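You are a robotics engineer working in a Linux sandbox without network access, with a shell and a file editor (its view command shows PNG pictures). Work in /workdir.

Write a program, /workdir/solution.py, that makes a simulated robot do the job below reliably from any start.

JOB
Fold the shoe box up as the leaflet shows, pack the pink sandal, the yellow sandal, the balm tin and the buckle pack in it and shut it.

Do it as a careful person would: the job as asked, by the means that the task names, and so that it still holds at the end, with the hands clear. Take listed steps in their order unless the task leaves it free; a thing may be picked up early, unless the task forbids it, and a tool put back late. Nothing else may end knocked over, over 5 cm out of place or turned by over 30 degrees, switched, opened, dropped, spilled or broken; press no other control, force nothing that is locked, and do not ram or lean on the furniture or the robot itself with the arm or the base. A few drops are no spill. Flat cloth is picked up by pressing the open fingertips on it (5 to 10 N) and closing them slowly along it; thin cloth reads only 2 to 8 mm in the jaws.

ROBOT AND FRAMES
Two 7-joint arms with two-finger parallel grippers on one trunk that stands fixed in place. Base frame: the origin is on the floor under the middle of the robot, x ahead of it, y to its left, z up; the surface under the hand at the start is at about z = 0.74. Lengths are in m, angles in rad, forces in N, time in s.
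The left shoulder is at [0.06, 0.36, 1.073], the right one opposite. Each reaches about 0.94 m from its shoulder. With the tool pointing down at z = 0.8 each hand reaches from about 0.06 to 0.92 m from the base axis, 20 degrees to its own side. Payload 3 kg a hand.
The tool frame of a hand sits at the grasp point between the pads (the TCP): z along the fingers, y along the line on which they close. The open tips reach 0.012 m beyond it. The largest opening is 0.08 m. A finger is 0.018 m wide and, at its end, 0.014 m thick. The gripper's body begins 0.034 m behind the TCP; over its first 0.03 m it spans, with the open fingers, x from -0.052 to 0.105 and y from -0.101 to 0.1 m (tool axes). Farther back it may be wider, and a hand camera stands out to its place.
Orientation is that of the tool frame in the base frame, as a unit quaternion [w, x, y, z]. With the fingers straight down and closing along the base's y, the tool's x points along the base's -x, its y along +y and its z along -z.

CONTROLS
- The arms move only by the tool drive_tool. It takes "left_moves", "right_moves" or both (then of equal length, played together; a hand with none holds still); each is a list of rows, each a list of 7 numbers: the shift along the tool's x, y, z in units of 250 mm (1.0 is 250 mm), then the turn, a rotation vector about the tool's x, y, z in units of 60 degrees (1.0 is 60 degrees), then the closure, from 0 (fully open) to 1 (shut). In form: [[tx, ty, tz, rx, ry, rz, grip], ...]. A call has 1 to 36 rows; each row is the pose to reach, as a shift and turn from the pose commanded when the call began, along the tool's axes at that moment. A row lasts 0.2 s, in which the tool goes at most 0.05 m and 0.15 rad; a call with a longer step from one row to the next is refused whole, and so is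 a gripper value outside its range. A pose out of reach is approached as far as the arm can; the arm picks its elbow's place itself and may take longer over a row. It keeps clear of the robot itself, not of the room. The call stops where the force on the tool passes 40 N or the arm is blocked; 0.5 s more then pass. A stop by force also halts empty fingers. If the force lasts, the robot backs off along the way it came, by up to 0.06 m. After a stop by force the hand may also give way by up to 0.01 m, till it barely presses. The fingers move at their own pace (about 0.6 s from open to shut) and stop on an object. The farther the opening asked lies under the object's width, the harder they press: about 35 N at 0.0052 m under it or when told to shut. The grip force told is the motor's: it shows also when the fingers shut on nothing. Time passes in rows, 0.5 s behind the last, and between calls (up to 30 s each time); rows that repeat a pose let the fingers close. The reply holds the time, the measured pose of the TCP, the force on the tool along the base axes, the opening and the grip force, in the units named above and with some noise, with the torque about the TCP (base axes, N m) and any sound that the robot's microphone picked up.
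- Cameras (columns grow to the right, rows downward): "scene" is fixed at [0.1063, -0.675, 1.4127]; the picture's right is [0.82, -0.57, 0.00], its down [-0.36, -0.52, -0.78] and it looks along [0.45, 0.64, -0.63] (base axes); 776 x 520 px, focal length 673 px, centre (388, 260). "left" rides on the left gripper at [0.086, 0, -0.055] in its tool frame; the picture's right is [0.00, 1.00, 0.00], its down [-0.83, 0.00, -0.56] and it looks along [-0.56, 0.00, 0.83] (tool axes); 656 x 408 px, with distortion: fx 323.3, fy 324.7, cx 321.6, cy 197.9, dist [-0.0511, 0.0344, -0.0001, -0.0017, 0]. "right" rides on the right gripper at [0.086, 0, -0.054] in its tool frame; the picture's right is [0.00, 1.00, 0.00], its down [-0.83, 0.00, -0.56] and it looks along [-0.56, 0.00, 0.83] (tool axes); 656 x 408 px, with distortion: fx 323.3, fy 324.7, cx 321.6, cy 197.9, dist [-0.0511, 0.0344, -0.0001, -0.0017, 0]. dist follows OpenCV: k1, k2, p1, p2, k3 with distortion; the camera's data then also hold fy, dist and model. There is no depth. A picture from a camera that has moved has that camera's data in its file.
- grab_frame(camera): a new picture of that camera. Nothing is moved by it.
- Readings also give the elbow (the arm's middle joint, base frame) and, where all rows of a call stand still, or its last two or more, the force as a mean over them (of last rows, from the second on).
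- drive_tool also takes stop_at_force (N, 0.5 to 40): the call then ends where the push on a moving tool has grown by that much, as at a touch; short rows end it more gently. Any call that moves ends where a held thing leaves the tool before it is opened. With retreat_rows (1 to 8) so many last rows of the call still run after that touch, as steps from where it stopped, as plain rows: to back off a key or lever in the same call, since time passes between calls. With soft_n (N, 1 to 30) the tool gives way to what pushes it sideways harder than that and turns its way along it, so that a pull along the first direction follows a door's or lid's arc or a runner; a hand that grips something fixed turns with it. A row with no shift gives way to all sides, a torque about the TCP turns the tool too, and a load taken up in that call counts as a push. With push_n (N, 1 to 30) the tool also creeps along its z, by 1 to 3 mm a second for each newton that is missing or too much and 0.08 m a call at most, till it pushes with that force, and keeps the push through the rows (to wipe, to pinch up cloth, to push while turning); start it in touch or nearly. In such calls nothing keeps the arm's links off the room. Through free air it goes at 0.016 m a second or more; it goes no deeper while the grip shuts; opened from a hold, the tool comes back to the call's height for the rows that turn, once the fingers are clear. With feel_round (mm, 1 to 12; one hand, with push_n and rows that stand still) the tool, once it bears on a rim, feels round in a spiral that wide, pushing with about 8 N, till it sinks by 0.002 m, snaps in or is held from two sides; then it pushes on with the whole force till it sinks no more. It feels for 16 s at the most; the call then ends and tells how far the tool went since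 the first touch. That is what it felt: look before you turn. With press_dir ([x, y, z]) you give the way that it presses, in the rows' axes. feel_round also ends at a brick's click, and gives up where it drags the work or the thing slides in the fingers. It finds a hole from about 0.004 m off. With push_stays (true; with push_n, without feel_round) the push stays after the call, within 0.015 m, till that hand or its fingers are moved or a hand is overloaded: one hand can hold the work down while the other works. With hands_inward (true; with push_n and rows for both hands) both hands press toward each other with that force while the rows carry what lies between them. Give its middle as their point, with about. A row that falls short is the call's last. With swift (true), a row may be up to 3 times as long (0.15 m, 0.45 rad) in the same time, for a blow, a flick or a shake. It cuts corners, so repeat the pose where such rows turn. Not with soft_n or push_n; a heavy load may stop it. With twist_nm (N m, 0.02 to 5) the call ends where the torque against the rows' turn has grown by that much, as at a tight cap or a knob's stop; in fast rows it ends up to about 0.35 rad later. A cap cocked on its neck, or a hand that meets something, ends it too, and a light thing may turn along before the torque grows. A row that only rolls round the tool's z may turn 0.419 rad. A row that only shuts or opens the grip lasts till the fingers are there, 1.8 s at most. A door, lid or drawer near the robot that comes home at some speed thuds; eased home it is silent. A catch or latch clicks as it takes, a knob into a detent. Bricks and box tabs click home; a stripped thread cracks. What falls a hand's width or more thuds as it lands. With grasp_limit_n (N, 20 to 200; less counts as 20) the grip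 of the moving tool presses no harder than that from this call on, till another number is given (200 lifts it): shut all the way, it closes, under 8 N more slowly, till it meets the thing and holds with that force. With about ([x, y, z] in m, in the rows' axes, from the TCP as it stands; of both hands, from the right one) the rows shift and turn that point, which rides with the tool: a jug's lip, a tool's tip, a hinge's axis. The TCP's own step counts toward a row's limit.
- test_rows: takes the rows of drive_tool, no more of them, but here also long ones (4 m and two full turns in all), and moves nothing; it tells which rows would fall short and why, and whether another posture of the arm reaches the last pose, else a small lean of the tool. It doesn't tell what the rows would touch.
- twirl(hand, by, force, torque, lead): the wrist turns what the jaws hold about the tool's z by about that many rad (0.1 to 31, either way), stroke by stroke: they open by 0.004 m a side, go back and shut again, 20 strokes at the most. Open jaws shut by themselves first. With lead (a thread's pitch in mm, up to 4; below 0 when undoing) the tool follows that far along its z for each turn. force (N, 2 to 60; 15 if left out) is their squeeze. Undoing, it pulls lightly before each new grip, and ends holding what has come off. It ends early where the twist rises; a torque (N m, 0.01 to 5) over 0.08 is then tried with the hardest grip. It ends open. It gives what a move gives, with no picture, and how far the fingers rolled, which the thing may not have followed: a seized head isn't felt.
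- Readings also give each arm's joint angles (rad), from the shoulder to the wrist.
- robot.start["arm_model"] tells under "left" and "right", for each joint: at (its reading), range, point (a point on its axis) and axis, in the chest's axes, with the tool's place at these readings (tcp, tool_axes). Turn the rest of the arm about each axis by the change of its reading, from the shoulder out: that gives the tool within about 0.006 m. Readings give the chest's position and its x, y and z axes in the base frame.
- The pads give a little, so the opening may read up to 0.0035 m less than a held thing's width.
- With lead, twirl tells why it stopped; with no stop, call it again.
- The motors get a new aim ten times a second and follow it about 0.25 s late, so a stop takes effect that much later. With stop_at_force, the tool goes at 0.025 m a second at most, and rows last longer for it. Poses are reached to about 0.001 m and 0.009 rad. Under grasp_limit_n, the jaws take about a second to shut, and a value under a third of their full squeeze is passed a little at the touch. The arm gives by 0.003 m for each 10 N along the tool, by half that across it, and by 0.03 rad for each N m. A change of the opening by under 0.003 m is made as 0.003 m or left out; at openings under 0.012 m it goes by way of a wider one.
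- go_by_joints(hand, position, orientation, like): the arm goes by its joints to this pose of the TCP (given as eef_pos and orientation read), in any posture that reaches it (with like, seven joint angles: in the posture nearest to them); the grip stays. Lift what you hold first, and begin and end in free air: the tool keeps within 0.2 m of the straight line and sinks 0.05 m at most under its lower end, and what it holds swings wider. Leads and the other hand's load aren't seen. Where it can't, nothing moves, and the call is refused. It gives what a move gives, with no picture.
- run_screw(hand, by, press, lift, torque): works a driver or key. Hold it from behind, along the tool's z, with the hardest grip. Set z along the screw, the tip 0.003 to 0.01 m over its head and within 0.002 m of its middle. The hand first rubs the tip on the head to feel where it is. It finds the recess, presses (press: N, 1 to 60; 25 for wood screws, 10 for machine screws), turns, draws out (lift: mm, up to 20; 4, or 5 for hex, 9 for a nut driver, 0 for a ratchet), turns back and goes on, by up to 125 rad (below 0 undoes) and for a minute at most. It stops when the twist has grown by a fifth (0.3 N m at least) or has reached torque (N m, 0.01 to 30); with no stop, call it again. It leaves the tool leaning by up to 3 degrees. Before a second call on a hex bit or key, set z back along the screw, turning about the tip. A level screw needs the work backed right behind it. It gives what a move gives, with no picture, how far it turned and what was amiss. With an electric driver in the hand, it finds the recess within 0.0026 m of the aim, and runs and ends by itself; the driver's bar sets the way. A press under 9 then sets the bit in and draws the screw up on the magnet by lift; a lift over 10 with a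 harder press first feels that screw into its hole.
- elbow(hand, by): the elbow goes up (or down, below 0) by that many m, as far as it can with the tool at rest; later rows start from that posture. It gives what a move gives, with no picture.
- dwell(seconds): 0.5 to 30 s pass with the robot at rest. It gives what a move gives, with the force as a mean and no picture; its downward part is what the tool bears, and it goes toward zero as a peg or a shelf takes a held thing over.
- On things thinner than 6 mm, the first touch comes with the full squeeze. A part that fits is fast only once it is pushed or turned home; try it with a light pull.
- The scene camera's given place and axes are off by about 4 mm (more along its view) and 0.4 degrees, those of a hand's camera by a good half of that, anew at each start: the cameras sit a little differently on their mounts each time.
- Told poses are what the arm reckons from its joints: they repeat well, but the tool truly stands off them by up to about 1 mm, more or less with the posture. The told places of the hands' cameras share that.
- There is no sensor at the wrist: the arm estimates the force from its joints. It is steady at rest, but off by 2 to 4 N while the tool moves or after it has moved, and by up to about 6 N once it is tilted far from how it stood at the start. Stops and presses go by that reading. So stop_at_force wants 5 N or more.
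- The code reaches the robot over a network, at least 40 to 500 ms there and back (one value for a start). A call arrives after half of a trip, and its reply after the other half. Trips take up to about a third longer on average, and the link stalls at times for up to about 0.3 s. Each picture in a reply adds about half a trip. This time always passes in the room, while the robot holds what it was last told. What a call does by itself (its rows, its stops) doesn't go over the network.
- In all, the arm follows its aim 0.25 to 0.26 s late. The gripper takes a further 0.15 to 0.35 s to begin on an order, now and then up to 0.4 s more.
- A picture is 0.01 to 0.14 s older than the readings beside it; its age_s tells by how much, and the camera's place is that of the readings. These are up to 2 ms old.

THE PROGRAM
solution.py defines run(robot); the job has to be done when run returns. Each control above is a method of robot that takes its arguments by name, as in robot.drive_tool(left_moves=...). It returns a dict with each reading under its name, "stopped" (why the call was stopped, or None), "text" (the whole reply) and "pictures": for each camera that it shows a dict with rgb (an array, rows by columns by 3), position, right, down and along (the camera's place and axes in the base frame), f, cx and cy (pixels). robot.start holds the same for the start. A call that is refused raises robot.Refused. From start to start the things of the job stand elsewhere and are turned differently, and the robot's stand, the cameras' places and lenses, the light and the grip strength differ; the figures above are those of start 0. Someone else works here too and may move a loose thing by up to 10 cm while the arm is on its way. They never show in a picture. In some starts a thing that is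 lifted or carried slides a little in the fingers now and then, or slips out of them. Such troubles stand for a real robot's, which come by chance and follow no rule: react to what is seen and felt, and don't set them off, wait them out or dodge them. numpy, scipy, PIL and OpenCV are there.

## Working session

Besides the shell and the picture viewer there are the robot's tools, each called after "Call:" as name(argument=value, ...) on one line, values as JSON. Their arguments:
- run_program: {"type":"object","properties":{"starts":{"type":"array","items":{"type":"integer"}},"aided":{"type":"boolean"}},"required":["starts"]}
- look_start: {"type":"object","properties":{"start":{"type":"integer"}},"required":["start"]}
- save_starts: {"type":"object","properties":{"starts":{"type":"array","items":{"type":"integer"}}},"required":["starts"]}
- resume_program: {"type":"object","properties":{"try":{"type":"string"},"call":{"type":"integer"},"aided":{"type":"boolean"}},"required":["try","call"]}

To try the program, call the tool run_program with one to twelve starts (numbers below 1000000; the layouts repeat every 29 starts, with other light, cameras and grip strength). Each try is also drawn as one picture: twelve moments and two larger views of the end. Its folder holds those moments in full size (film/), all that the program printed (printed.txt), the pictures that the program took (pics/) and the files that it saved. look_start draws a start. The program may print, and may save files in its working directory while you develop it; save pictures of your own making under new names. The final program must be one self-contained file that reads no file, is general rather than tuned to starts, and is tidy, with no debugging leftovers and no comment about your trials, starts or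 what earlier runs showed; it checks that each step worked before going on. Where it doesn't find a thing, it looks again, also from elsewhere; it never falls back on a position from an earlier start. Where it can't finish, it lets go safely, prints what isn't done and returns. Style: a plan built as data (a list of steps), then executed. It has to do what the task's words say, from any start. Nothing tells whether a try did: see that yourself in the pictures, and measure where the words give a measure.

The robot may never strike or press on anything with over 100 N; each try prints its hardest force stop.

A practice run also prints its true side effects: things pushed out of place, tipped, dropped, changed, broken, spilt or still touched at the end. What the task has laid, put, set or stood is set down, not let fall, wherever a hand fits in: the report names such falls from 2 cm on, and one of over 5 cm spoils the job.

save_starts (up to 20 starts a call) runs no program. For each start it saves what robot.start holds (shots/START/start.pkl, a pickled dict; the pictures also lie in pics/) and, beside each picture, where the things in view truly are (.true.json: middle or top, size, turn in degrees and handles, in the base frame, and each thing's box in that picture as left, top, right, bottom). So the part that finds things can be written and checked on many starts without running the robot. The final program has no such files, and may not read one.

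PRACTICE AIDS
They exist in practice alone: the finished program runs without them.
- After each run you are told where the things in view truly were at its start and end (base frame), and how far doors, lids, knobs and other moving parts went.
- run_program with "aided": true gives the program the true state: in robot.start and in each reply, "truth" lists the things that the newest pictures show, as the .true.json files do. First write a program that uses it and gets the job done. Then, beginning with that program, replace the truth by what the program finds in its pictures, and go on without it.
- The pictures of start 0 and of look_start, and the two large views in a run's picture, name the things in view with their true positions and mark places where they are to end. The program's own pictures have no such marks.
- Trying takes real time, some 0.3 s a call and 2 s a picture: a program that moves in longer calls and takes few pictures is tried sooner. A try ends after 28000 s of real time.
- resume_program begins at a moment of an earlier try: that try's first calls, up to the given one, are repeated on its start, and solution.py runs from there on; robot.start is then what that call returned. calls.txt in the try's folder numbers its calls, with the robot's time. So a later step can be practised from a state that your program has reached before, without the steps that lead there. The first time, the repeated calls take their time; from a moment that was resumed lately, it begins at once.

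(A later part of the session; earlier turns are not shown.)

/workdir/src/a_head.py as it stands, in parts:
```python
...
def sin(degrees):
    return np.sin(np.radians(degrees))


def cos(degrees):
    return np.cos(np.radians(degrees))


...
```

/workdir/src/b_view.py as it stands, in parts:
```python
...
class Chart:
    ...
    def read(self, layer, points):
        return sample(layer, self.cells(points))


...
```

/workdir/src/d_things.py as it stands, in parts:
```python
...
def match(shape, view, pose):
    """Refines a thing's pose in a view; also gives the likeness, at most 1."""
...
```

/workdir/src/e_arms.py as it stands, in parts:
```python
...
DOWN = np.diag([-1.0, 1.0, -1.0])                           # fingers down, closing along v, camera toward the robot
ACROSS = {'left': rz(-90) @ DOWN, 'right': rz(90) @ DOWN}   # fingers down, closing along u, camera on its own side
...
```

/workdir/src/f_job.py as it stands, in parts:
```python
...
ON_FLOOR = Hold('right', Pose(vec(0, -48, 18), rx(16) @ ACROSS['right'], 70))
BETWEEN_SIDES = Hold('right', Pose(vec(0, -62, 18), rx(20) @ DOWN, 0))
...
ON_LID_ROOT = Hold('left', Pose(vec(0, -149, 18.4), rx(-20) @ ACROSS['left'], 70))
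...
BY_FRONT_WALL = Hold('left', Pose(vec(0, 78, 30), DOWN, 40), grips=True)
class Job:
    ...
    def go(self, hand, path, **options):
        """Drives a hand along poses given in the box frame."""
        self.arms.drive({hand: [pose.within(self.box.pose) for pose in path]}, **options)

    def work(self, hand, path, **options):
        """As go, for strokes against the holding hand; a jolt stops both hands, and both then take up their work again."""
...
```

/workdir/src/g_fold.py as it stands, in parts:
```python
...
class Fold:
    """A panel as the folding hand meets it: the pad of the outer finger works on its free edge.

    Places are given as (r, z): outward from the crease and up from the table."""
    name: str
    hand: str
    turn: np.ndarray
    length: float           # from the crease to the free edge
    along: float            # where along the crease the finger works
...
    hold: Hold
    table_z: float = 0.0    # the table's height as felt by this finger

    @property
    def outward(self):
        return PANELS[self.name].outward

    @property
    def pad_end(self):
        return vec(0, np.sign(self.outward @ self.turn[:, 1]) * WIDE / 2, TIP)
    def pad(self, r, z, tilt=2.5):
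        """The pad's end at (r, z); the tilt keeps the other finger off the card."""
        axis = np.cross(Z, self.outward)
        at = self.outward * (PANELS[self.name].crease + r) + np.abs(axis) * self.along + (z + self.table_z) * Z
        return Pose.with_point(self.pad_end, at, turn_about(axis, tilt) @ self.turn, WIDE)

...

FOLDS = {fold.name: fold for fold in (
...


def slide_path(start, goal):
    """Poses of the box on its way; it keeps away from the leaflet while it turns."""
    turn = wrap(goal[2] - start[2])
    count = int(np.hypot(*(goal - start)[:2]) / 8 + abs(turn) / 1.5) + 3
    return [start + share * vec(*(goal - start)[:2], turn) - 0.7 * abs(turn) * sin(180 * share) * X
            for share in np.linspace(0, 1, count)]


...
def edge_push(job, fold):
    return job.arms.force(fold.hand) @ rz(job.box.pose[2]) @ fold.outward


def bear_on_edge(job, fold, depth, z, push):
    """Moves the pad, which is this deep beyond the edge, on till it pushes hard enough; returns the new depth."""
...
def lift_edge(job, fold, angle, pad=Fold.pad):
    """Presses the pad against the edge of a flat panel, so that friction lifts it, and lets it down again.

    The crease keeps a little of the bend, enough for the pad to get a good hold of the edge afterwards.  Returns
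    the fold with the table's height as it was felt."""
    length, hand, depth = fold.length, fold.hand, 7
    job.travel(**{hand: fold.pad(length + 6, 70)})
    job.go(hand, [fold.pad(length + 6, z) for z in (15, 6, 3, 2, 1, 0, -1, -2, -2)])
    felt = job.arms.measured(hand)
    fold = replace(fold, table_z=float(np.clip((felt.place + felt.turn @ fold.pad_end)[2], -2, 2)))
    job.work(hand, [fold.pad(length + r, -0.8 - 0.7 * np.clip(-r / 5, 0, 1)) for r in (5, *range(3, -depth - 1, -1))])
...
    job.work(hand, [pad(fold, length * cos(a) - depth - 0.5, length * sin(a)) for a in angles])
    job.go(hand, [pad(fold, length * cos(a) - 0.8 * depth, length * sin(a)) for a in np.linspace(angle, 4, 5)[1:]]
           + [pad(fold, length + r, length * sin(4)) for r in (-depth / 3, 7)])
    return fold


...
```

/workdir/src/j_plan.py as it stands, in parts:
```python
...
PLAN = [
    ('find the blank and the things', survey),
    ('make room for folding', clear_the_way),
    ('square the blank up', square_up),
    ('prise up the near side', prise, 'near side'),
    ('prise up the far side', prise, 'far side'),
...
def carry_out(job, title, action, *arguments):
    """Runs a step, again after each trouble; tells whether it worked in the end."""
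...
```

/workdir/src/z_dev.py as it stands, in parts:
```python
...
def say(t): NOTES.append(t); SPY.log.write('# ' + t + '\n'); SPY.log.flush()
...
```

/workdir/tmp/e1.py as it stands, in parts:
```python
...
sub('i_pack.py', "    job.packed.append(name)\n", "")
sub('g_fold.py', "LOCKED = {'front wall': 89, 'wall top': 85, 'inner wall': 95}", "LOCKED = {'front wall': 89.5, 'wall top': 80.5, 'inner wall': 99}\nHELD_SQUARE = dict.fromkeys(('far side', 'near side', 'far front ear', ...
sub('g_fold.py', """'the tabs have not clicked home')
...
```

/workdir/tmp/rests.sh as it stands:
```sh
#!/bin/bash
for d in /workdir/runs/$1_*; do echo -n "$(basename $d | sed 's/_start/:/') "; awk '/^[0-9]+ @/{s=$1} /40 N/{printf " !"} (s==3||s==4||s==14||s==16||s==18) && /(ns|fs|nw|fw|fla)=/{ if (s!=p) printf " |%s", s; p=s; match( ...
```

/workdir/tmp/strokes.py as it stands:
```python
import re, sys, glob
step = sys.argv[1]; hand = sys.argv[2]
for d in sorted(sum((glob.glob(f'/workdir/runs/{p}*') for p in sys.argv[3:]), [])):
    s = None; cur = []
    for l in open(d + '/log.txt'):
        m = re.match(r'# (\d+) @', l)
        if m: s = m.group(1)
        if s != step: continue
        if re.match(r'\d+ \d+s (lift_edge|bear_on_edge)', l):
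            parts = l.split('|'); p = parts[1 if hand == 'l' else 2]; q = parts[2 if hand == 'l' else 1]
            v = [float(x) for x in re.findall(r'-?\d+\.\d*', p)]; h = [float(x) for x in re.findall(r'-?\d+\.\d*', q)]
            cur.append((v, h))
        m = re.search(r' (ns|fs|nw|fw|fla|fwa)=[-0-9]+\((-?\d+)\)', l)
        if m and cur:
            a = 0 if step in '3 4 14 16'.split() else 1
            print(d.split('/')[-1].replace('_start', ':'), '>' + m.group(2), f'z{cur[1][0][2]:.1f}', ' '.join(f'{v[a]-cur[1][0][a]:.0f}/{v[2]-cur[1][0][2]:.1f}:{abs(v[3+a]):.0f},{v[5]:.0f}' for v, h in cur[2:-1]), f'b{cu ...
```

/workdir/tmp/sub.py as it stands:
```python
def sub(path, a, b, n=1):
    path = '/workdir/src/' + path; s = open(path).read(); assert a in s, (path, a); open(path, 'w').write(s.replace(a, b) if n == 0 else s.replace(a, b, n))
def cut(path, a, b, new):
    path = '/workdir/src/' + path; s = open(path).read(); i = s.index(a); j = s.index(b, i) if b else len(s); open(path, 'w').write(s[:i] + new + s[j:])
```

Call:
run_program(starts=[5,3], aided=true)

```text
start 5: the program ran to its end; ended at 514 s after 338 calls; force stops 1, the hardest at 40 N; side effects: none; picture: runs/085_start5/film.png
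truly, at the start (base frame, m): shoe box middle [0.437, 0.092, 0.741], turned 151.0 degrees; pink sandal middle [0.351, 0.378, 0.76], turned 91.0 degrees; shoe box inside top [0.436, 0.09, 0.743], turned 151.0 degrees; yellow sandal middle [0.302, -0.383, 0.76], turned 53.0 degrees; balm tin middle [0.429, 0.372, 0.75], turned 76.0 degrees; buckle pack middle [0.476, -0.248, 0.751], turned -82.0 degrees; box leaflet middle [0.771, -0.071, 0.873], turned -98.0 degrees; shoe box left back ear middle [0.501, -0.064, 0.741], turned to 0.0 degrees (shut 90.0, open 0.0); shoe box inner wall middle [0.514, 0.234, 0.741], turned to -0.0 degrees (shut 90.0, open 0.0); shoe box left lid wing middle [0.442, -0.151, 0.741], turned to 0.0 degrees (shut 90.0, open 0.0); shoe box wall top middle [0.501, 0.21, 0.741], turned to -0.0 degrees (shut 90.0, open 0.0); shoe box left side middle [0.552, 0.029, 0.741], turned to 0.0 degrees (shut 90.0, open 0.0); shoe box front wall middle [0.488, 0.185, 0.741], turned to -0.0 degrees (shut 90.0, open 0.0); shoe box left front ear middle [0.603, 0.123, 0.741], turned to -0.0 degrees (shut 90.0, open 0.0); shoe box right front ear middle [0.373, 0.249, 0.741], turned to -0.0 degrees (shut 90.0, open 0.0); shoe box back wall middle [0.386, -0.001, 0.741], turned to -0.0 degrees (shut 90.0, open 0.0)
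truly, at the end (base frame, m): shoe box middle [0.487, 0.083, 0.742], turned 172.0 degrees; pink sandal middle [0.351, 0.378, 0.76], turned 91.0 degrees; shoe box inside top [0.487, 0.081, 0.743], turned 172.0 degrees; yellow sandal middle [0.302, -0.383, 0.76], turned 53.0 degrees; balm tin middle [0.429, 0.372, 0.75], turned 76.0 degrees; buckle pack middle [0.511, -0.316, 0.751], turned -83.0 degrees; shoe box inner wall middle [0.511, 0.243, 0.742], turned to -0.0 degrees (shut 90.0, open 0.0); shoe box wall top middle [0.507, 0.216, 0.742], turned to -0.0 degrees (shut 90.0, open 0.0); shoe box lid flap middle [0.444, -0.218, 0.741], turned to 0.0 degrees (shut 90.0, open 0.0); shoe box front wall middle [0.503, 0.188, 0.742], turned to 0.0 degrees (shut 90.0, open 0.0); shoe box lid middle [0.458, -0.122, 0.741], turned to 0.0 degrees (shut 90.0, open 0.0); shoe box left front ear middle [0.633, 0.17, 0.742], turned to 0.0 degrees (shut 90.0, open 0.0); shoe box right lid wing middle [0.337, -0.108, 0.742], turned to 0.0 degrees (shut 90.0, open 0.0); shoe box left lid wing middle [0.577, -0.143, 0.742], turned to 0.0 degrees (shut 90.0, open 0.0); shoe box right front ear middle [0.373, 0.208, 0.742], turned to 0.0 degrees (shut 90.0, open 0.0); shoe box back wall middle [0.472, -0.022, 0.742], turned to -0.0 degrees (shut 90.0, open 0.0)
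truly, parts that move: shoe box left back ear turns from 90 (shut) to 0 (open) degrees: 0 at the start, 0 to 0.1 on the way, 0.1 at the end; shoe box inner wall turns from 90 (shut) to 0 (open) degrees: -0 at the start, -0 to -0 on the way, -0 at the end; shoe box left lid wing turns from 90 (shut) to 0 (open) degrees: 0 at the start, 0 to 0 on the way, 0 at the end; shoe box wall top turns from 90 (shut) to 0 (open) degrees: -0 at the start, -0 to -0 on the way, -0 at the end; shoe box left side turns from 90 (shut) to 0 (open) degrees: 0 at the start, 0 to 0 on the way, 0 at the end; shoe box front wall turns from 90 (shut) to 0 (open) degrees: -0 at the start, -0 to 0.1 on the way, 0 at the end; shoe box left front ear turns from 90 (shut) to 0 (open) degrees: -0 at the start, -0 to -0 on the way, 0 at the end; shoe box right front ear turns from 90 (shut) to 0 (open) degrees: -0 at the start, -0 to -0 on the way, 0 at the end
T L6 t2.5 p-0.5 z0 0.8 [0.1 e0.0 N9,3 t1.8] [0.7 e0.8 N8,-0 t2.0] [2.2 e2.5 N7,-2 t2.0] [4.1 e4.3 N7,-2 t2.1] [6.4 e6.3 N7,-3 t2.1] [8.4 e-0.0 N8,-2 t2.1] [1.2 e-0.0 N-1,0 t2.5] in step 2, 0 troubles, 655s real

start 3: the program ran to its end; ended at 414 s after 331 calls; force stops 2, the hardest at 40 N; side effects: none; picture: runs/085_start3/film.png
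truly, at the start (base frame, m): shoe box middle [0.541, 0.088, 0.741], turned -176.0 degrees; pink sandal middle [0.404, 0.426, 0.76], turned -39.0 degrees; shoe box inside top [0.541, 0.086, 0.743], turned -176.0 degrees; yellow sandal middle [0.344, -0.231, 0.76], turned -156.0 degrees; balm tin middle [0.553, 0.425, 0.75], turned -90.0 degrees; buckle pack middle [0.566, -0.348, 0.751], turned 30.0 degrees; shoe box lid flap middle [0.56, -0.216, 0.741], turned to 0.0 degrees (shut 90.0, open 0.0); shoe box lid middle [0.554, -0.119, 0.741], turned to 0.0 degrees (shut 90.0, open 0.0); shoe box left lid wing middle [0.675, -0.115, 0.741], turned to 0.0 degrees (shut 90.0, open 0.0); shoe box inner wall middle [0.531, 0.249, 0.741], turned to -0.0 degrees (shut 90.0, open 0.0); shoe box wall top middle [0.533, 0.221, 0.741], turned to -0.0 degrees (shut 90.0, open 0.0); shoe box front wall middle [0.534, 0.194, 0.741], turned to -0.0 degrees (shut 90.0, open 0.0); shoe box right lid wing middle [0.434, -0.13, 0.741], turned to 0.0 degrees (shut 90.0, open 0.0); shoe box back wall middle [0.548, -0.019, 0.741], turned to -0.0 degrees (shut 90.0, open 0.0); shoe box left front ear middle [0.665, 0.203, 0.741], turned to -0.0 degrees (shut 90.0, open 0.0); shoe box left back ear middle [0.678, -0.01, 0.741], turned to 0.0 degrees (shut 90.0, open 0.0)
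truly, at the end (base frame, m): shoe box middle [0.505, 0.087, 0.742], turned 177.0 degrees; shoe box inside top [0.505, 0.085, 0.743], turned 177.0 degrees; yellow sandal middle [0.378, -0.305, 0.76], turned -180.0 degrees; shoe box inner wall middle [0.513, 0.248, 0.742], turned to -0.0 degrees (shut 90.0, open 0.0); shoe box wall top middle [0.512, 0.221, 0.742], turned to -0.0 degrees (shut 90.0, open 0.0); shoe box lid flap middle [0.49, -0.217, 0.741], turned to 0.0 degrees (shut 90.0, open 0.0); shoe box front wall middle [0.511, 0.193, 0.742], turned to 0.0 degrees (shut 90.0, open 0.0); shoe box lid middle [0.495, -0.12, 0.742], turned to -0.0 degrees (shut 90.0, open 0.0); shoe box left lid wing middle [0.616, -0.13, 0.742], turned to 0.0 degrees (shut 90.0, open 0.0); shoe box left front ear middle [0.642, 0.187, 0.742], turned to 0.0 degrees (shut 90.0, open 0.0); shoe box right lid wing middle [0.374, -0.118, 0.742], turned to 0.0 degrees (shut 90.0, open 0.0); shoe box right front ear middle [0.38, 0.2, 0.742], turned to 0.0 degrees (shut 90.0, open 0.0); shoe box back wall middle [0.5, -0.02, 0.742], turned to 0.0 degrees (shut 90.0, open 0.0); shoe box left side middle [0.636, 0.08, 0.742], turned to 0.0 degrees (shut 90.0, open 0.0); shoe box right side middle [0.374, 0.093, 0.742], turned to 0.0 degrees (shut 90.0, open 0.0); shoe box left back ear middle [0.631, -0.026, 0.742], turned to 0.0 degrees (shut 90.0, open 0.0)
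truly, parts that move: shoe box lid flap turns from 90 (shut) to 0 (open) degrees: 0 at the start, 0 to 0 on the way, 0 at the end; shoe box lid turns from 90 (shut) to 0 (open) degrees: 0 at the start, 0 to 0.2 on the way, -0 at the end; shoe box left lid wing turns from 90 (shut) to 0 (open) degrees: 0 at the start, 0 to 0 on the way, 0 at the end; shoe box inner wall turns from 90 (shut) to 0 (open) degrees: -0 at the start, -0 to -0 on the way, -0 at the end; shoe box wall top turns from 90 (shut) to 0 (open) degrees: -0 at the start, -0 to -0 on the way, -0 at the end; shoe box front wall turns from 90 (shut) to 0 (open) degrees: -0 at the start, -0 to 0.1 on the way, 0 at the end; shoe box right lid wing turns from 90 (shut) to 0 (open) degrees: 0 at the start, 0 to 0 on the way, 0 at the end; shoe box back wall turns from 90 (shut) to 0 (open) degrees: -0 at the start, -0 to -0 on the way, 0 at the end
T L6 t2.5 p-0.5 z0 0.9 [-0.2 e-0.0 N13,2 t2.0] [0.9 e0.8 N12,-2 t2.2] [3.0 e2.9 N10,-3 t2.3] [4.9 e4.8 N11,-4 t2.3] [6.6 e6.7 N10,-4 t2.3] [8.8 e8.6 N10,-4 t2.3] [2.0 e1.1 N-1,-1 t2.6] in step 2, 0 troubles, 555s real
```

```bash
cd /workdir && grep -E "^T |Error|40 N" runs/085_*/notes.txt | cut -c15-250 | sed 's/notes.txt//; s/stopped in row.*/40N/'
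```

```text
3/:T L12 t2.5 p-1 z0 0.8 [0.1 e0.0 N13,6 t1.7] [0.5 e0.3 N8,-2 t1.8] [2.0 e1.8 N11,-4 t1.7] [4.1 e4.2 N12,-3 t1.7] [5.7 e5.7 N13,-4 t1.7] [7.2 e7.0 N13,-4 t1.5] [1.3 e0.1 N-0,-1 t2.3]
3/:T L12 t1.5 p-1 z0 0.8 [0.4 e0.0 N13,7 t1.5] [0.8 e0.7 N10,0 t1.0] [2.6 e2.3 N11,-2 t0.8] [3.5 e3.4 N14,-2 t0.7] [5.6 e5.3 N13,-2 t0.7] [7.5 e7.3 N13,-2 t0.7] [1.8 e0.5 N-1,1 t1.3]
3/:T L8 t2.5 p-1 z0 0.7 [0.0 e0.0 N14,5 t1.7] [0.8 e0.9 N10,-2 t1.9] [2.6 e2.6 N10,-3 t1.9] [4.5 e4.5 N10,-4 t1.9] [6.6 e6.7 N11,-4 t1.9] [7.9 e8.0 N11,-4 t1.9] [2.3 e0.3 N-1,-1 t2.3]
3/:   ! 141 trial:1728 40N
3/:T L16 t2.5 p-1 z0 0.7 [0.1 e0.2 N18,9 t1.8] [0.2 e0.4 N13,-0 t1.8] [2.4 e2.3 N14,-3 t1.8] [3.9 e4.2 N15,-3 t1.7] [5.4 e5.5 N17,-2 t1.6] [7.5 e7.5 N17,-3 t1.6] [1.7 e0.3 N0,-0 t2.5]
3/:   ! 175 trial:1724 40N
3/:T L12 t2.5 p-2.5 z0 0.7 [0.3 e0.0 N14,10 t1.7] [0.5 e0.4 N8,-1 t1.9] [2.7 e2.5 N12,0 t2.0] [4.4 e4.2 N12,-1 t2.0] [6.5 e6.4 N11,-1 t2.0] [8.4 e8.1 N11,-2 t1.9] [1.8 e0.1 N0,0 t2.5]
3/:T L12 t0.5 p-1 z0 1.3 [0.5 e0.1 N14,7 t0.8] [1.2 e0.8 N10,-0 t0.5] [2.3 e1.7 N11,-1 t0.2] [5.8 e1.0 N0,-0 t0.6]
3/:T L12 t2.5 p0 z0 0.8 [-0.1 e-0.0 N12,5 t1.8] [0.7 e0.6 N10,-1 t2.1] [2.5 e2.6 N10,-2 t2.1] [4.4 e4.4 N13,-2 t2.0] [6.5 e6.6 N13,-3 t2.0] [8.6 e8.5 N14,-1 t2.1] [1.8 e0.9 N-1,-3 t2.7]
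3/:T L12 t1.5 p-2.5 z0 0.8 [-0.2 e-0.0 N16,11 t1.7] [1.0 e0.9 N9,-2 t1.3] [2.5 e2.6 N12,-2 t1.1] [3.8 e4.1 N12,-2 t1.1] [6.3 e6.3 N12,-4 t1.1] [8.3 e8.2 N14,-3 t1.0] [2.0 e0.6 N1,0 t1.5]
3/:T L6 t2.5 p-0.5 z0 0.9 [-0.2 e-0.0 N13,2 t2.0] [0.9 e0.8 N12,-2 t2.2] [3.0 e2.9 N10,-3 t2.3] [4.9 e4.8 N11,-4 t2.3] [6.6 e6.7 N10,-4 t2.3] [8.8 e8.6 N10,-4 t2.3] [2.0 e1.1 N-1,-1 t2.6]
5/:T L12 t2.5 p-1 z0 0.7 [-0.0 e0.0 N11,7 t1.8] [0.7 e1.0 N9,-0 t1.9] [2.0 e2.1 N11,-1 t1.9] [4.1 e4.1 N11,-2 t1.7] [5.9 e5.9 N12,-2 t1.7] [7.7 e7.6 N13,-1 t1.6] [1.2 e0.1 N-0,-0 t2.4]
5/:T L12 t1.5 p-1 z0 0.8 [0.3 e0.0 N11,9 t1.4] [1.2 e0.9 N10,2 t1.0] [2.9 e2.6 N10,-0 t0.7] [4.0 e4.0 N12,-0 t0.6] [6.4 e6.2 N12,-2 t0.6] [8.1 e7.9 N13,-2 t0.6] [1.9 e0.0 N-2,-1 t1.3]
5/:T L8 t2.5 p-1 z0 0.6 [0.1 e-0.0 N13,7 t1.8] [1.1 e0.9 N7,-2 t1.8] [2.5 e2.4 N8,-2 t1.8] [4.3 e4.0 N10,-3 t1.7] [6.2 e5.9 N10,-3 t1.7] [8.3 e7.9 N10,-2 t1.7] [1.4 e0.4 N-1,-0 t2.4]
5/:T L16 t2.5 p-1 z0 0.7 [0.2 e0.0 N16,8 t1.7] [0.6 e0.4 N12,0 t1.7] [1.9 e1.7 N13,-1 t1.6] [3.6 e3.6 N14,-0 t1.5] [5.1 e5.1 N14,-2 t1.4] [7.3 e7.4 N15,-2 t1.4] [1.2 e0.1 N-1,-0 t2.3]
5/:T L12 t2.5 p-2.5 z0 0.9 [-0.1 e0.0 N12,10 t1.8] [1.0 e1.0 N7,-0 t1.8] [2.2 e2.3 N11,-1 t1.8] [4.2 e4.2 N11,-2 t1.7] [6.1 e6.1 N11,-2 t1.7] [7.7 e7.8 N12,-3 t1.6] [1.4 e0.4 N-0,-1 t2.3]
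5/:   ! 213 trial:1724 40N
5/:T L12 t0.5 p-1 z0 1.4 [0.9 e0.0 N13,11 t0.6] [1.4 e0.6 N11,5 t0.3] [3.8 e0.3 N1,0 t0.3]
5/:T L12 t2.5 p0 z0 0.6 [0.2 e-0.0 N12,4 t1.8] [0.7 e0.5 N10,-1 t1.8] [1.9 e1.6 N12,-0 t1.7] [3.8 e3.6 N12,-1 t1.7] [5.3 e5.1 N13,-1 t1.7] [7.7 e7.6 N13,-1 t1.7] [1.4 e0.2 N-2,0 t2.4]
5/:T L12 t1.5 p-2.5 z0 0.9 [-0.2 e-0.0 N13,11 t1.7] [1.0 e1.0 N9,0 t1.1] [2.5 e2.5 N10,-2 t0.9] [3.9 e4.1 N9,-2 t0.8] [6.1 e6.0 N11,-2 t0.8] [8.1 e7.9 N13,-3 t0.7] [1.3 e0.7 N-1,0 t1.5]
5/:T L6 t2.5 p-0.5 z0 0.8 [0.1 e0.0 N9,3 t1.8] [0.7 e0.8 N8,-0 t2.0] [2.2 e2.5 N7,-2 t2.0] [4.1 e4.3 N7,-2 t2.1] [6.4 e6.3 N7,-3 t2.1] [8.4 e-0.0 N8,-2 t2.1] [1.2 e-0.0 N-1,0 t2.5]
```

```bash
cd /workdir/tmp
cat > e3.py <<'E'
exec(open('sub.py').read())
sub('g_fold.py', "    hold: Hold\n", "    push: float             # N on the edge; with less the pad slips off it, with more the blank slides away\n    hold: Hold\n")
cut('g_fold.py', "FOLDS = {", "\n\ndef slide_path", """FOLDS = {fold.name: fold for fold in (
    Fold('near side', 'left', ACROSS['left'], 49.7, 58, 17, ON_FLOOR),
    Fold('far side', 'left', ACROSS['left'], 49.7, 58, 16, ON_FLOOR),
    Fold('front wall', 'left', DOWN, 103.5, 0, 13, BETWEEN_SIDES),
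    Fold('near wing', 'right', ACROSS['right'], 42, -250, 16, ON_LID_ROOT),
    Fold('far wing', 'right', ACROSS['right'], 42, -250, 15, replace(ON_LID_ROOT, crowded=True)),
    Fold('flap', 'right', DOWN, 41.3, 0, 17, BY_FRONT_WALL))}
""")
cut('g_fold.py', "    depth = bear_on_edge(job, fold, depth, -1.5", "    job.go(hand, [pad(fold, length * cos(a) - 0.8", """    depth = bear_on_edge(job, fold, depth, -1.5, 12)
    for z in range(0, 13, 2):
        depth += np.clip(0.7 + (np.interp(z, [0, 6], [12, fold.push]) - edge_push(job, fold)) / 2.5, 0, 2)
        job.work(hand, [pad(fold, np.sqrt(length ** 2 - z ** 2) - depth, z)], step=1.5)
    angles = np.linspace(np.degrees(12 / length), angle, int(length * sin(angle) / 5))[1:]
    job.work(hand, [pad(fold, length * cos(a) - depth - 0.5, length * sin(a)) for a in angles])
""")
E
python3 e3.py; cd ..; grep -n EDGE_PUSH src/*; cat > tmp/ex_wings.py <<'E'
def AFTER(job):
    for n, step in ((14, PLAN[14]), (16, PLAN[16])):
        say(f'{n} @{SPY.n} {step[0]}'); carry_out(job, *step)
E
./build.py last=4 extra=tmp/ex_wings.py; cat > tmp/rests.sh <<'E'
#!/bin/bash
for d in /workdir/runs/$1_*; do echo -n "$(basename $d | sed 's/_start/:/') "; awk '/^[0-9]+ @/{s=$1} /40 N/{printf " !"} (s==3||s==4||s==14||s==16||s==18) && /(ns|fs|nw|fw|fla)=/{ if (s!=p) printf " |%s", s; p=s; match($0,/d\[[^]]*\] [-0-9.]+/); a=substr($0,RSTART+2,RLENGTH-2); gsub(/\]/,"",a); split(a,q," "); match($0,/(ns|fs|nw|fw|fla)=[-0-9]+\([-0-9]+\)/); b=substr($0,RSTART,RLENGTH); sub(/.*\(/,"",b); sub(/\)/,"",b); printf " %.0f,%.1f>%s", q[1], q[3], b}' $d/notes.txt; echo; done
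E
chmod +x tmp/rests.sh
```

```text
(no output)
```

Call:
run_program(starts=[5,15,26], aided=true)

```text
start 5: the program ran to its end; ended at 485 s after 262 calls; force stops 2, the hardest at 40 N; side effects: none; picture: runs/086_start5/film.png
truly, at the start (base frame, m): shoe box middle [0.437, 0.092, 0.741], turned 151.0 degrees; pink sandal middle [0.351, 0.378, 0.76], turned 91.0 degrees; shoe box inside top [0.436, 0.09, 0.743], turned 151.0 degrees; yellow sandal middle [0.302, -0.383, 0.76], turned 53.0 degrees; balm tin middle [0.429, 0.372, 0.75], turned 76.0 degrees; buckle pack middle [0.476, -0.248, 0.751], turned -82.0 degrees; box leaflet middle [0.771, -0.071, 0.873], turned -98.0 degrees; shoe box left back ear middle [0.501, -0.064, 0.741], turned to 0.0 degrees (shut 90.0, open 0.0); shoe box inner wall middle [0.514, 0.234, 0.741], turned to -0.0 degrees (shut 90.0, open 0.0); shoe box left lid wing middle [0.442, -0.151, 0.741], turned to 0.0 degrees (shut 90.0, open 0.0); shoe box wall top middle [0.501, 0.21, 0.741], turned to -0.0 degrees (shut 90.0, open 0.0); shoe box left side middle [0.552, 0.029, 0.741], turned to 0.0 degrees (shut 90.0, open 0.0); shoe box front wall middle [0.488, 0.185, 0.741], turned to -0.0 degrees (shut 90.0, open 0.0); shoe box left front ear middle [0.603, 0.123, 0.741], turned to -0.0 degrees (shut 90.0, open 0.0); shoe box right front ear middle [0.373, 0.249, 0.741], turned to -0.0 degrees (shut 90.0, open 0.0); shoe box back wall middle [0.386, -0.001, 0.741], turned to -0.0 degrees (shut 90.0, open 0.0)
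truly, at the end (base frame, m): shoe box middle [0.475, 0.079, 0.742], turned 173.0 degrees; pink sandal middle [0.351, 0.378, 0.76], turned 91.0 degrees; shoe box inside top [0.475, 0.077, 0.743], turned 173.0 degrees; yellow sandal middle [0.302, -0.383, 0.76], turned 53.0 degrees; balm tin middle [0.429, 0.372, 0.75], turned 76.0 degrees; buckle pack middle [0.586, -0.293, 0.751], turned -91.0 degrees; shoe box back wall middle [0.462, -0.026, 0.742], turned to -0.0 degrees (shut 90.0, open 0.0); shoe box lid middle [0.45, -0.127, 0.741], turned to 0.0 degrees (shut 90.0, open 0.0); shoe box lid flap middle [0.438, -0.222, 0.742], turned to 0.0 degrees (shut 90.0, open 0.0); shoe box left lid wing middle [0.568, -0.144, 0.749], turned to 23.8 degrees (shut 90.0, open 0.0); shoe box left back ear middle [0.591, -0.042, 0.75], turned to 0.2 degrees (shut 90.0, open 0.0); shoe box right lid wing middle [0.331, -0.115, 0.748], turned to 20.4 degrees (shut 90.0, open 0.0); shoe box right back ear middle [0.334, -0.01, 0.75], turned to 0.1 degrees (shut 90.0, open 0.0); shoe box left side middle [0.604, 0.063, 0.75], turned to 19.6 degrees (shut 90.0, open 0.0); shoe box right side middle [0.346, 0.095, 0.75], turned to 19.0 degrees (shut 90.0, open 0.0); shoe box front wall middle [0.488, 0.185, 0.742], turned to 0.0 degrees (shut 90.0, open 0.0)
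truly, parts that move: shoe box left back ear turns from 90 (shut) to 0 (open) degrees: 0 at the start, 0 to 0.2 on the way, 0.2 at the end; shoe box inner wall turns from 90 (shut) to 0 (open) degrees: -0 at the start, -0 to -0 on the way, -0 at the end; shoe box left lid wing turns from 90 (shut) to 0 (open) degrees: 0 at the start, 0 to 28.6 on the way, 23.8 at the end; shoe box wall top turns from 90 (shut) to 0 (open) degrees: -0 at the start, -0 to -0 on the way, -0 at the end; shoe box left side turns from 90 (shut) to 0 (open) degrees: 0 at the start, 0 to 19.6 on the way, 19.6 at the end; shoe box front wall turns from 90 (shut) to 0 (open) degrees: -0 at the start, -0 to -0 on the way, 0 at the end; shoe box left front ear turns from 90 (shut) to 0 (open) degrees: -0 at the start, -0 to -0 on the way, 0 at the end; shoe box right front ear turns from 90 (shut) to 0 (open) degrees: -0 at the start, -0 to -0 on the way, -0 at the end
   261 look43 d[ 0.3 -0.2] -0.1 err [ 0.2 -0.6] -0.1 fw=23(24) in step 4, 3 troubles, 520s real

start 15: the program ran to its end; ended at 602 s after 379 calls; force stops 3, the hardest at 40 N; side effects: none; picture: runs/086_start15/film.png
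truly, at the start (base frame, m): shoe box middle [0.431, 0.125, 0.741], turned -149.0 degrees; pink sandal middle [0.334, 0.388, 0.76], turned 12.0 degrees; shoe box inside top [0.432, 0.124, 0.743], turned -149.0 degrees; yellow sandal middle [0.358, -0.315, 0.76], turned -106.0 degrees; balm tin middle [0.576, 0.348, 0.75], turned 38.0 degrees; buckle pack middle [0.565, -0.357, 0.751], turned -54.0 degrees; shoe box left front ear middle [0.488, 0.285, 0.741], turned to -0.0 degrees (shut 90.0, open 0.0); shoe box left side middle [0.543, 0.193, 0.741], turned to 0.0 degrees (shut 90.0, open 0.0); shoe box lid flap middle [0.589, -0.135, 0.741], turned to 0.0 degrees (shut 90.0, open 0.0); box leaflet middle [0.79, 0.112, 0.873], turned -84.0 degrees; shoe box left back ear middle [0.598, 0.103, 0.741], turned to 0.0 degrees (shut 90.0, open 0.0); shoe box lid middle [0.539, -0.052, 0.741], turned to 0.0 degrees (shut 90.0, open 0.0); shoe box front wall middle [0.376, 0.216, 0.741], turned to -0.0 degrees (shut 90.0, open 0.0); shoe box wall top middle [0.362, 0.24, 0.741], turned to -0.0 degrees (shut 90.0, open 0.0); shoe box inner wall middle [0.347, 0.263, 0.741], turned to -0.0 degrees (shut 90.0, open 0.0); shoe box right lid wing middle [0.437, -0.118, 0.741], turned to 0.0 degrees (shut 90.0, open 0.0)
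truly, at the end (base frame, m): shoe box middle [0.474, 0.079, 0.742], turned 175.0 degrees; pink sandal middle [0.334, 0.388, 0.76], turned 12.0 degrees; shoe box inside top [0.473, 0.077, 0.743], turned 175.0 degrees; yellow sandal middle [0.32, -0.327, 0.76], turned -115.0 degrees; shoe box back wall middle [0.464, -0.027, 0.742], turned to -0.0 degrees (shut 90.0, open 0.0); shoe box lid middle [0.455, -0.127, 0.741], turned to 0.0 degrees (shut 90.0, open 0.0); shoe box lid flap middle [0.446, -0.223, 0.742], turned to 0.0 degrees (shut 90.0, open 0.0); shoe box left lid wing middle [0.574, -0.141, 0.749], turned to 22.4 degrees (shut 90.0, open 0.0); shoe box left back ear middle [0.592, -0.038, 0.751], turned to 0.1 degrees (shut 90.0, open 0.0); shoe box right lid wing middle [0.335, -0.12, 0.748], turned to 20.4 degrees (shut 90.0, open 0.0); shoe box right back ear middle [0.335, -0.014, 0.75], turned to 0.1 degrees (shut 90.0, open 0.0); shoe box left side middle [0.602, 0.068, 0.751], turned to 23.4 degrees (shut 90.0, open 0.0); shoe box right side middle [0.345, 0.091, 0.75], turned to 20.9 degrees (shut 90.0, open 0.0); shoe box front wall middle [0.483, 0.185, 0.742], turned to 0.0 degrees (shut 90.0, open 0.0); shoe box left front ear middle [0.612, 0.175, 0.751], turned to -0.0 degrees (shut 90.0, open 0.0); shoe box wall top middle [0.486, 0.213, 0.742], turned to -0.0 degrees (shut 90.0, open 0.0)
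truly, parts that move: shoe box left front ear turns from 90 (shut) to 0 (open) degrees: -0 at the start, -0 to -0 on the way, -0 at the end; shoe box left side turns from 90 (shut) to 0 (open) degrees: 0 at the start, 0 to 31.4 on the way, 23.4 at the end; shoe box lid flap turns from 90 (shut) to 0 (open) degrees: 0 at the start, 0 to 0 on the way, 0 at the end; shoe box left back ear turns from 90 (shut) to 0 (open) degrees: 0 at the start, 0 to 0.2 on the way, 0.1 at the end; shoe box lid turns from 90 (shut) to 0 (open) degrees: 0 at the start, 0 to 0.2 on the way, 0 at the end; shoe box front wall turns from 90 (shut) to 0 (open) degrees: -0 at the start, -0 to 0.1 on the way, 0 at the end; shoe box wall top turns from 90 (shut) to 0 (open) degrees: -0 at the start, -0 to -0 on the way, -0 at the end; shoe box inner wall turns from 90 (shut) to 0 (open) degrees: -0 at the start, -0 to -0 on the way, -0 at the end
   378 look60 d[ 0.3 -0.2] -0.1 err [-1.1 -0.3] -0.3 fw=21(22) in step 4, 6 troubles, 688s real

start 26: the program ran to its end; ended at 367 s after 217 calls; force stops 5, the hardest at 40 N; side effects: none; picture: runs/086_start26/film.png
truly, at the start (base frame, m): shoe box middle [0.516, -0.081, 0.741], turned 153.0 degrees; pink sandal middle [0.754, 0.349, 0.76], turned -157.0 degrees; shoe box inside top [0.516, -0.082, 0.743], turned 153.0 degrees; yellow sandal middle [0.561, -0.476, 0.76], turned -147.0 degrees; balm tin middle [0.721, 0.181, 0.75], turned -39.0 degrees; buckle pack middle [0.648, -0.329, 0.751], turned -112.0 degrees; shoe box inner wall middle [0.589, 0.064, 0.741], turned to -0.0 degrees (shut 90.0, open 0.0); shoe box wall top middle [0.577, 0.039, 0.741], turned to -0.0 degrees (shut 90.0, open 0.0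); shoe box front wall middle [0.564, 0.014, 0.741], turned to -0.0 degrees (shut 90.0, open 0.0); shoe box right front ear middle [0.448, 0.074, 0.741], turned to -0.0 degrees (shut 90.0, open 0.0); shoe box lid middle [0.423, -0.266, 0.741], turned to -0.0 degrees (shut 90.0, open 0.0); shoe box back wall middle [0.469, -0.176, 0.741], turned to -0.0 degrees (shut 90.0, open 0.0); shoe box left lid wing middle [0.53, -0.323, 0.741], turned to 0.0 degrees (shut 90.0, open 0.0); shoe box lid flap middle [0.38, -0.352, 0.741], turned to 0.0 degrees (shut 90.0, open 0.0); shoe box left back ear middle [0.586, -0.234, 0.741], turned to 0.0 degrees (shut 90.0, open 0.0); shoe box right lid wing middle [0.314, -0.214, 0.741], turned to 0.0 degrees (shut 90.0, open 0.0)
truly, at the end (base frame, m): shoe box middle [0.533, 0.079, 0.742], turned -178.0 degrees; pink sandal middle [0.754, 0.349, 0.76], turned -157.0 degrees; shoe box inside top [0.533, 0.077, 0.743], turned -178.0 degrees; balm tin middle [0.76, 0.207, 0.75], turned -11.0 degrees; shoe box back wall middle [0.537, -0.028, 0.742], turned to -0.0 degrees (shut 90.0, open 0.0); shoe box lid middle [0.54, -0.128, 0.741], turned to 0.0 degrees (shut 90.0, open 0.0); shoe box lid flap middle [0.543, -0.225, 0.742], turned to 0.0 degrees (shut 90.0, open 0.0); shoe box left lid wing middle [0.659, -0.128, 0.749], turned to 23.7 degrees (shut 90.0, open 0.0); shoe box right lid wing middle [0.42, -0.136, 0.748], turned to 20.6 degrees (shut 90.0, open 0.0); shoe box left back ear middle [0.665, -0.023, 0.751], turned to 0.1 degrees (shut 90.0, open 0.0); shoe box right back ear middle [0.407, -0.031, 0.75], turned to 0.1 degrees (shut 90.0, open 0.0); shoe box left side middle [0.662, 0.083, 0.751], turned to 23.5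 degrees (shut 90.0, open 0.0); shoe box right side middle [0.404, 0.074, 0.75], turned to 21.1 degrees (shut 90.0, open 0.0); shoe box front wall middle [0.529, 0.185, 0.742], turned to 0.0 degrees (shut 90.0, open 0.0); shoe box wall top middle [0.528, 0.213, 0.742], turned to -0.0 degrees (shut 90.0, open 0.0); shoe box left front ear middle [0.658, 0.19, 0.751], turned to 0.0 degrees (shut 90.0, open 0.0)
truly, parts that move: shoe box inner wall turns from 90 (shut) to 0 (open) degrees: -0 at the start, -0 to -0 on the way, -0 at the end; shoe box wall top turns from 90 (shut) to 0 (open) degrees: -0 at the start, -0 to -0 on the way, -0 at the end; shoe box front wall turns from 90 (shut) to 0 (open) degrees: -0 at the start, -0 to 0.1 on the way, 0 at the end; shoe box right front ear turns from 90 (shut) to 0 (open) degrees: -0 at the start, -0 to -0 on the way, 0 at the end; shoe box lid turns from 90 (shut) to 0 (open) degrees: -0 at the start, -0 to 0.1 on the way, 0 at the end; shoe box back wall turns from 90 (shut) to 0 (open) degrees: -0 at the start, -0 to -0 on the way, -0 at the end; shoe box left lid wing turns from 90 (shut) to 0 (open) degrees: 0 at the start, 0 to 27.5 on the way, 23.7 at the end; shoe box lid flap turns from 90 (shut) to 0 (open) degrees: 0 at the start, 0 to 0 on the way, 0 at the end
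   216 look33 d[ 1.  -1.1] -0.2 err [-0.8 -0.7] -0.1 fw=21(24) in step 4, 2 troubles, 417s real
```

```bash
cd /workdir && tmp/rests.sh 086; python3 tmp/strokes.py 3 l 086;  python3 tmp/strokes.py 14 r 086
```

```text
086:15  |3 8,-2.4>0 1,-0.7>0 7,-2.6>0 1,-0.6>0 7,-2.2>0 2,-1.2>0 ! 8,-2.0>0 0,-0.5>2 ! 9,-2.0>6 1,-0.9>21 ! |4 -5,2.0>0 -1,0.6>1 -4,1.7>9 0,0.3>23 |14 1,1.3>4 -0,0.2>20 |16 0,-1.1>7 0,-0.1>22
086:26  ! |3 11,-2.6>0 ! 4,-0.9>2 ! ! ! 15,-2.7>6 1,-0.7>21 |4 -4,1.5>7 1,0.1>24 |14 -0,0.2>24 3,1.2>4 -1,0.4>21 |16 1,-1.0>7 1,-0.2>24
086:5  |3 8,-2.8>0 1,-0.8>3 ! 11,-2.9>3 3,-0.9>19 ! |4 -7,2.5>0 -2,0.7>0 -2,1.0>1 -1,0.5>20 |14 -1,2.5>5 -1,0.3>20 |16 1,-1.0>8 0,-0.1>24
086:15 >0 z13.9 8/0.3:12,9 9/0.3:12,6 12/0.9:9,-2 13/2.7:12,-2 14/3.9:12,-2 16/5.5:15,-2 18/7.7:16,-2 26/12.2:1,-2 28/20.6:0,-1 b-1,-0
086:15 >0 z14.0 8/0.0:12,9 10/0.0:11,6 12/0.9:9,-1 13/2.8:13,-2 15/4.1:14,-2 17/6.5:15,-3 25/10.2:1,0 27/12.8:1,-0 31/20.8:1,-2 b-1,-1
086:15 >0 z14.1 8/0.0:14,11 8/0.0:14,7 10/0.6:11,-0 12/2.6:12,-1 13/3.9:13,-1 16/5.7:15,-2 17/8.1:13,-2 25/11.8:2,-1 28/21.2:0,-2 b-1,0
086:15 >0 z14.2 7/-0.1:1,-1 8/-0.3:10,9 8/-0.3:12,9 10/0.1:10,6 12/0.8:12,-0 14/2.5:12,-2 15/4.3:15,-2 17/5.7:14,-1 25/10.2:0,-2 28/12.2:0,-2 30/20.6:1,-1 b-2,-1
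086:15 >6 z14.0 5/0.3:0,-1 9/0.3:9,9 9/0.3:14,10 10/0.2:10,5 13/0.8:11,-1 13/2.4:14,-1 15/3.9:14,-3 17/5.5:17,-2 18/7.7:16,-0 20/10.3:13,-1 23/18.5:14,-2 b-1,-0
086:26 >0 z14.3 9/0.0:13,6 9/0.0:12,3 12/0.5:11,-0 12/1.6:13,-0 14/3.3:12,-2 15/5.6:16,-3 17/7.4:14,-3 19/8.8:2,0 24/12.5:1,1 27/20.8:1,-1 b-0,-1
086:26 >6 z14.3 9/0.1:2,0 10/0.1:6,5 12/0.0:9,5 13/-0.1:10,7 13/-0.1:13,7 14/0.4:1,-1 17/-0.1:1,0 17/0.3:6,1 18/1.1:8,1 19/2.9:7,-0 20/4.4:11,-3 22/5.6:13,-3 24/7.4:14,-2 25/9.1:16,-1 29/17.8:19,1 b0,-0
086:5 >0 z14.3 9/-0.4:11,6 11/0.0:9,-0 11/1.1:11,-2 13/2.1:12,-1 14/4.1:14,-1 16/6.1:14,-1 25/10.5:1,0 27/12.5:1,1 30/20.9:2,-1 b1,2
086:5 >3 z14.0 9/-0.2:10,5 10/0.0:12,7 11/0.1:10,4 12/0.9:11,0 14/2.5:12,0 16/4.0:12,-1 17/5.5:14,-0 18/6.4:1,0 27/10.4:1,1 29/12.2:0,0 32/21.3:1,0 b0,0
086:15 >4 z13.4 8/0.3:19,13 9/0.3:17,9 10/0.3:13,1 11/2.8:14,-1 12/4.2:15,-2 13/5.8:16,-3 15/7.6:16,-3 16/9.7:16,-2 18/14.9:16,0 b-0,1
086:26 >4 z14.4 8/-0.1:13,11 9/-0.2:13,7 11/0.4:11,2 12/2.3:13,0 14/3.8:15,-0 15/5.6:15,-0 15/7.1:16,0 17/8.5:16,-0 19/14.5:17,1 b-2,1
086:5 >5 z14.0 9/0.3:12,9 10/0.2:10,7 12/1.2:11,2 14/2.4:12,1 16/4.5:13,0 18/6.4:14,0 19/8.1:16,1 21/9.9:15,0 23/15.6:15,3 b-1,1
```

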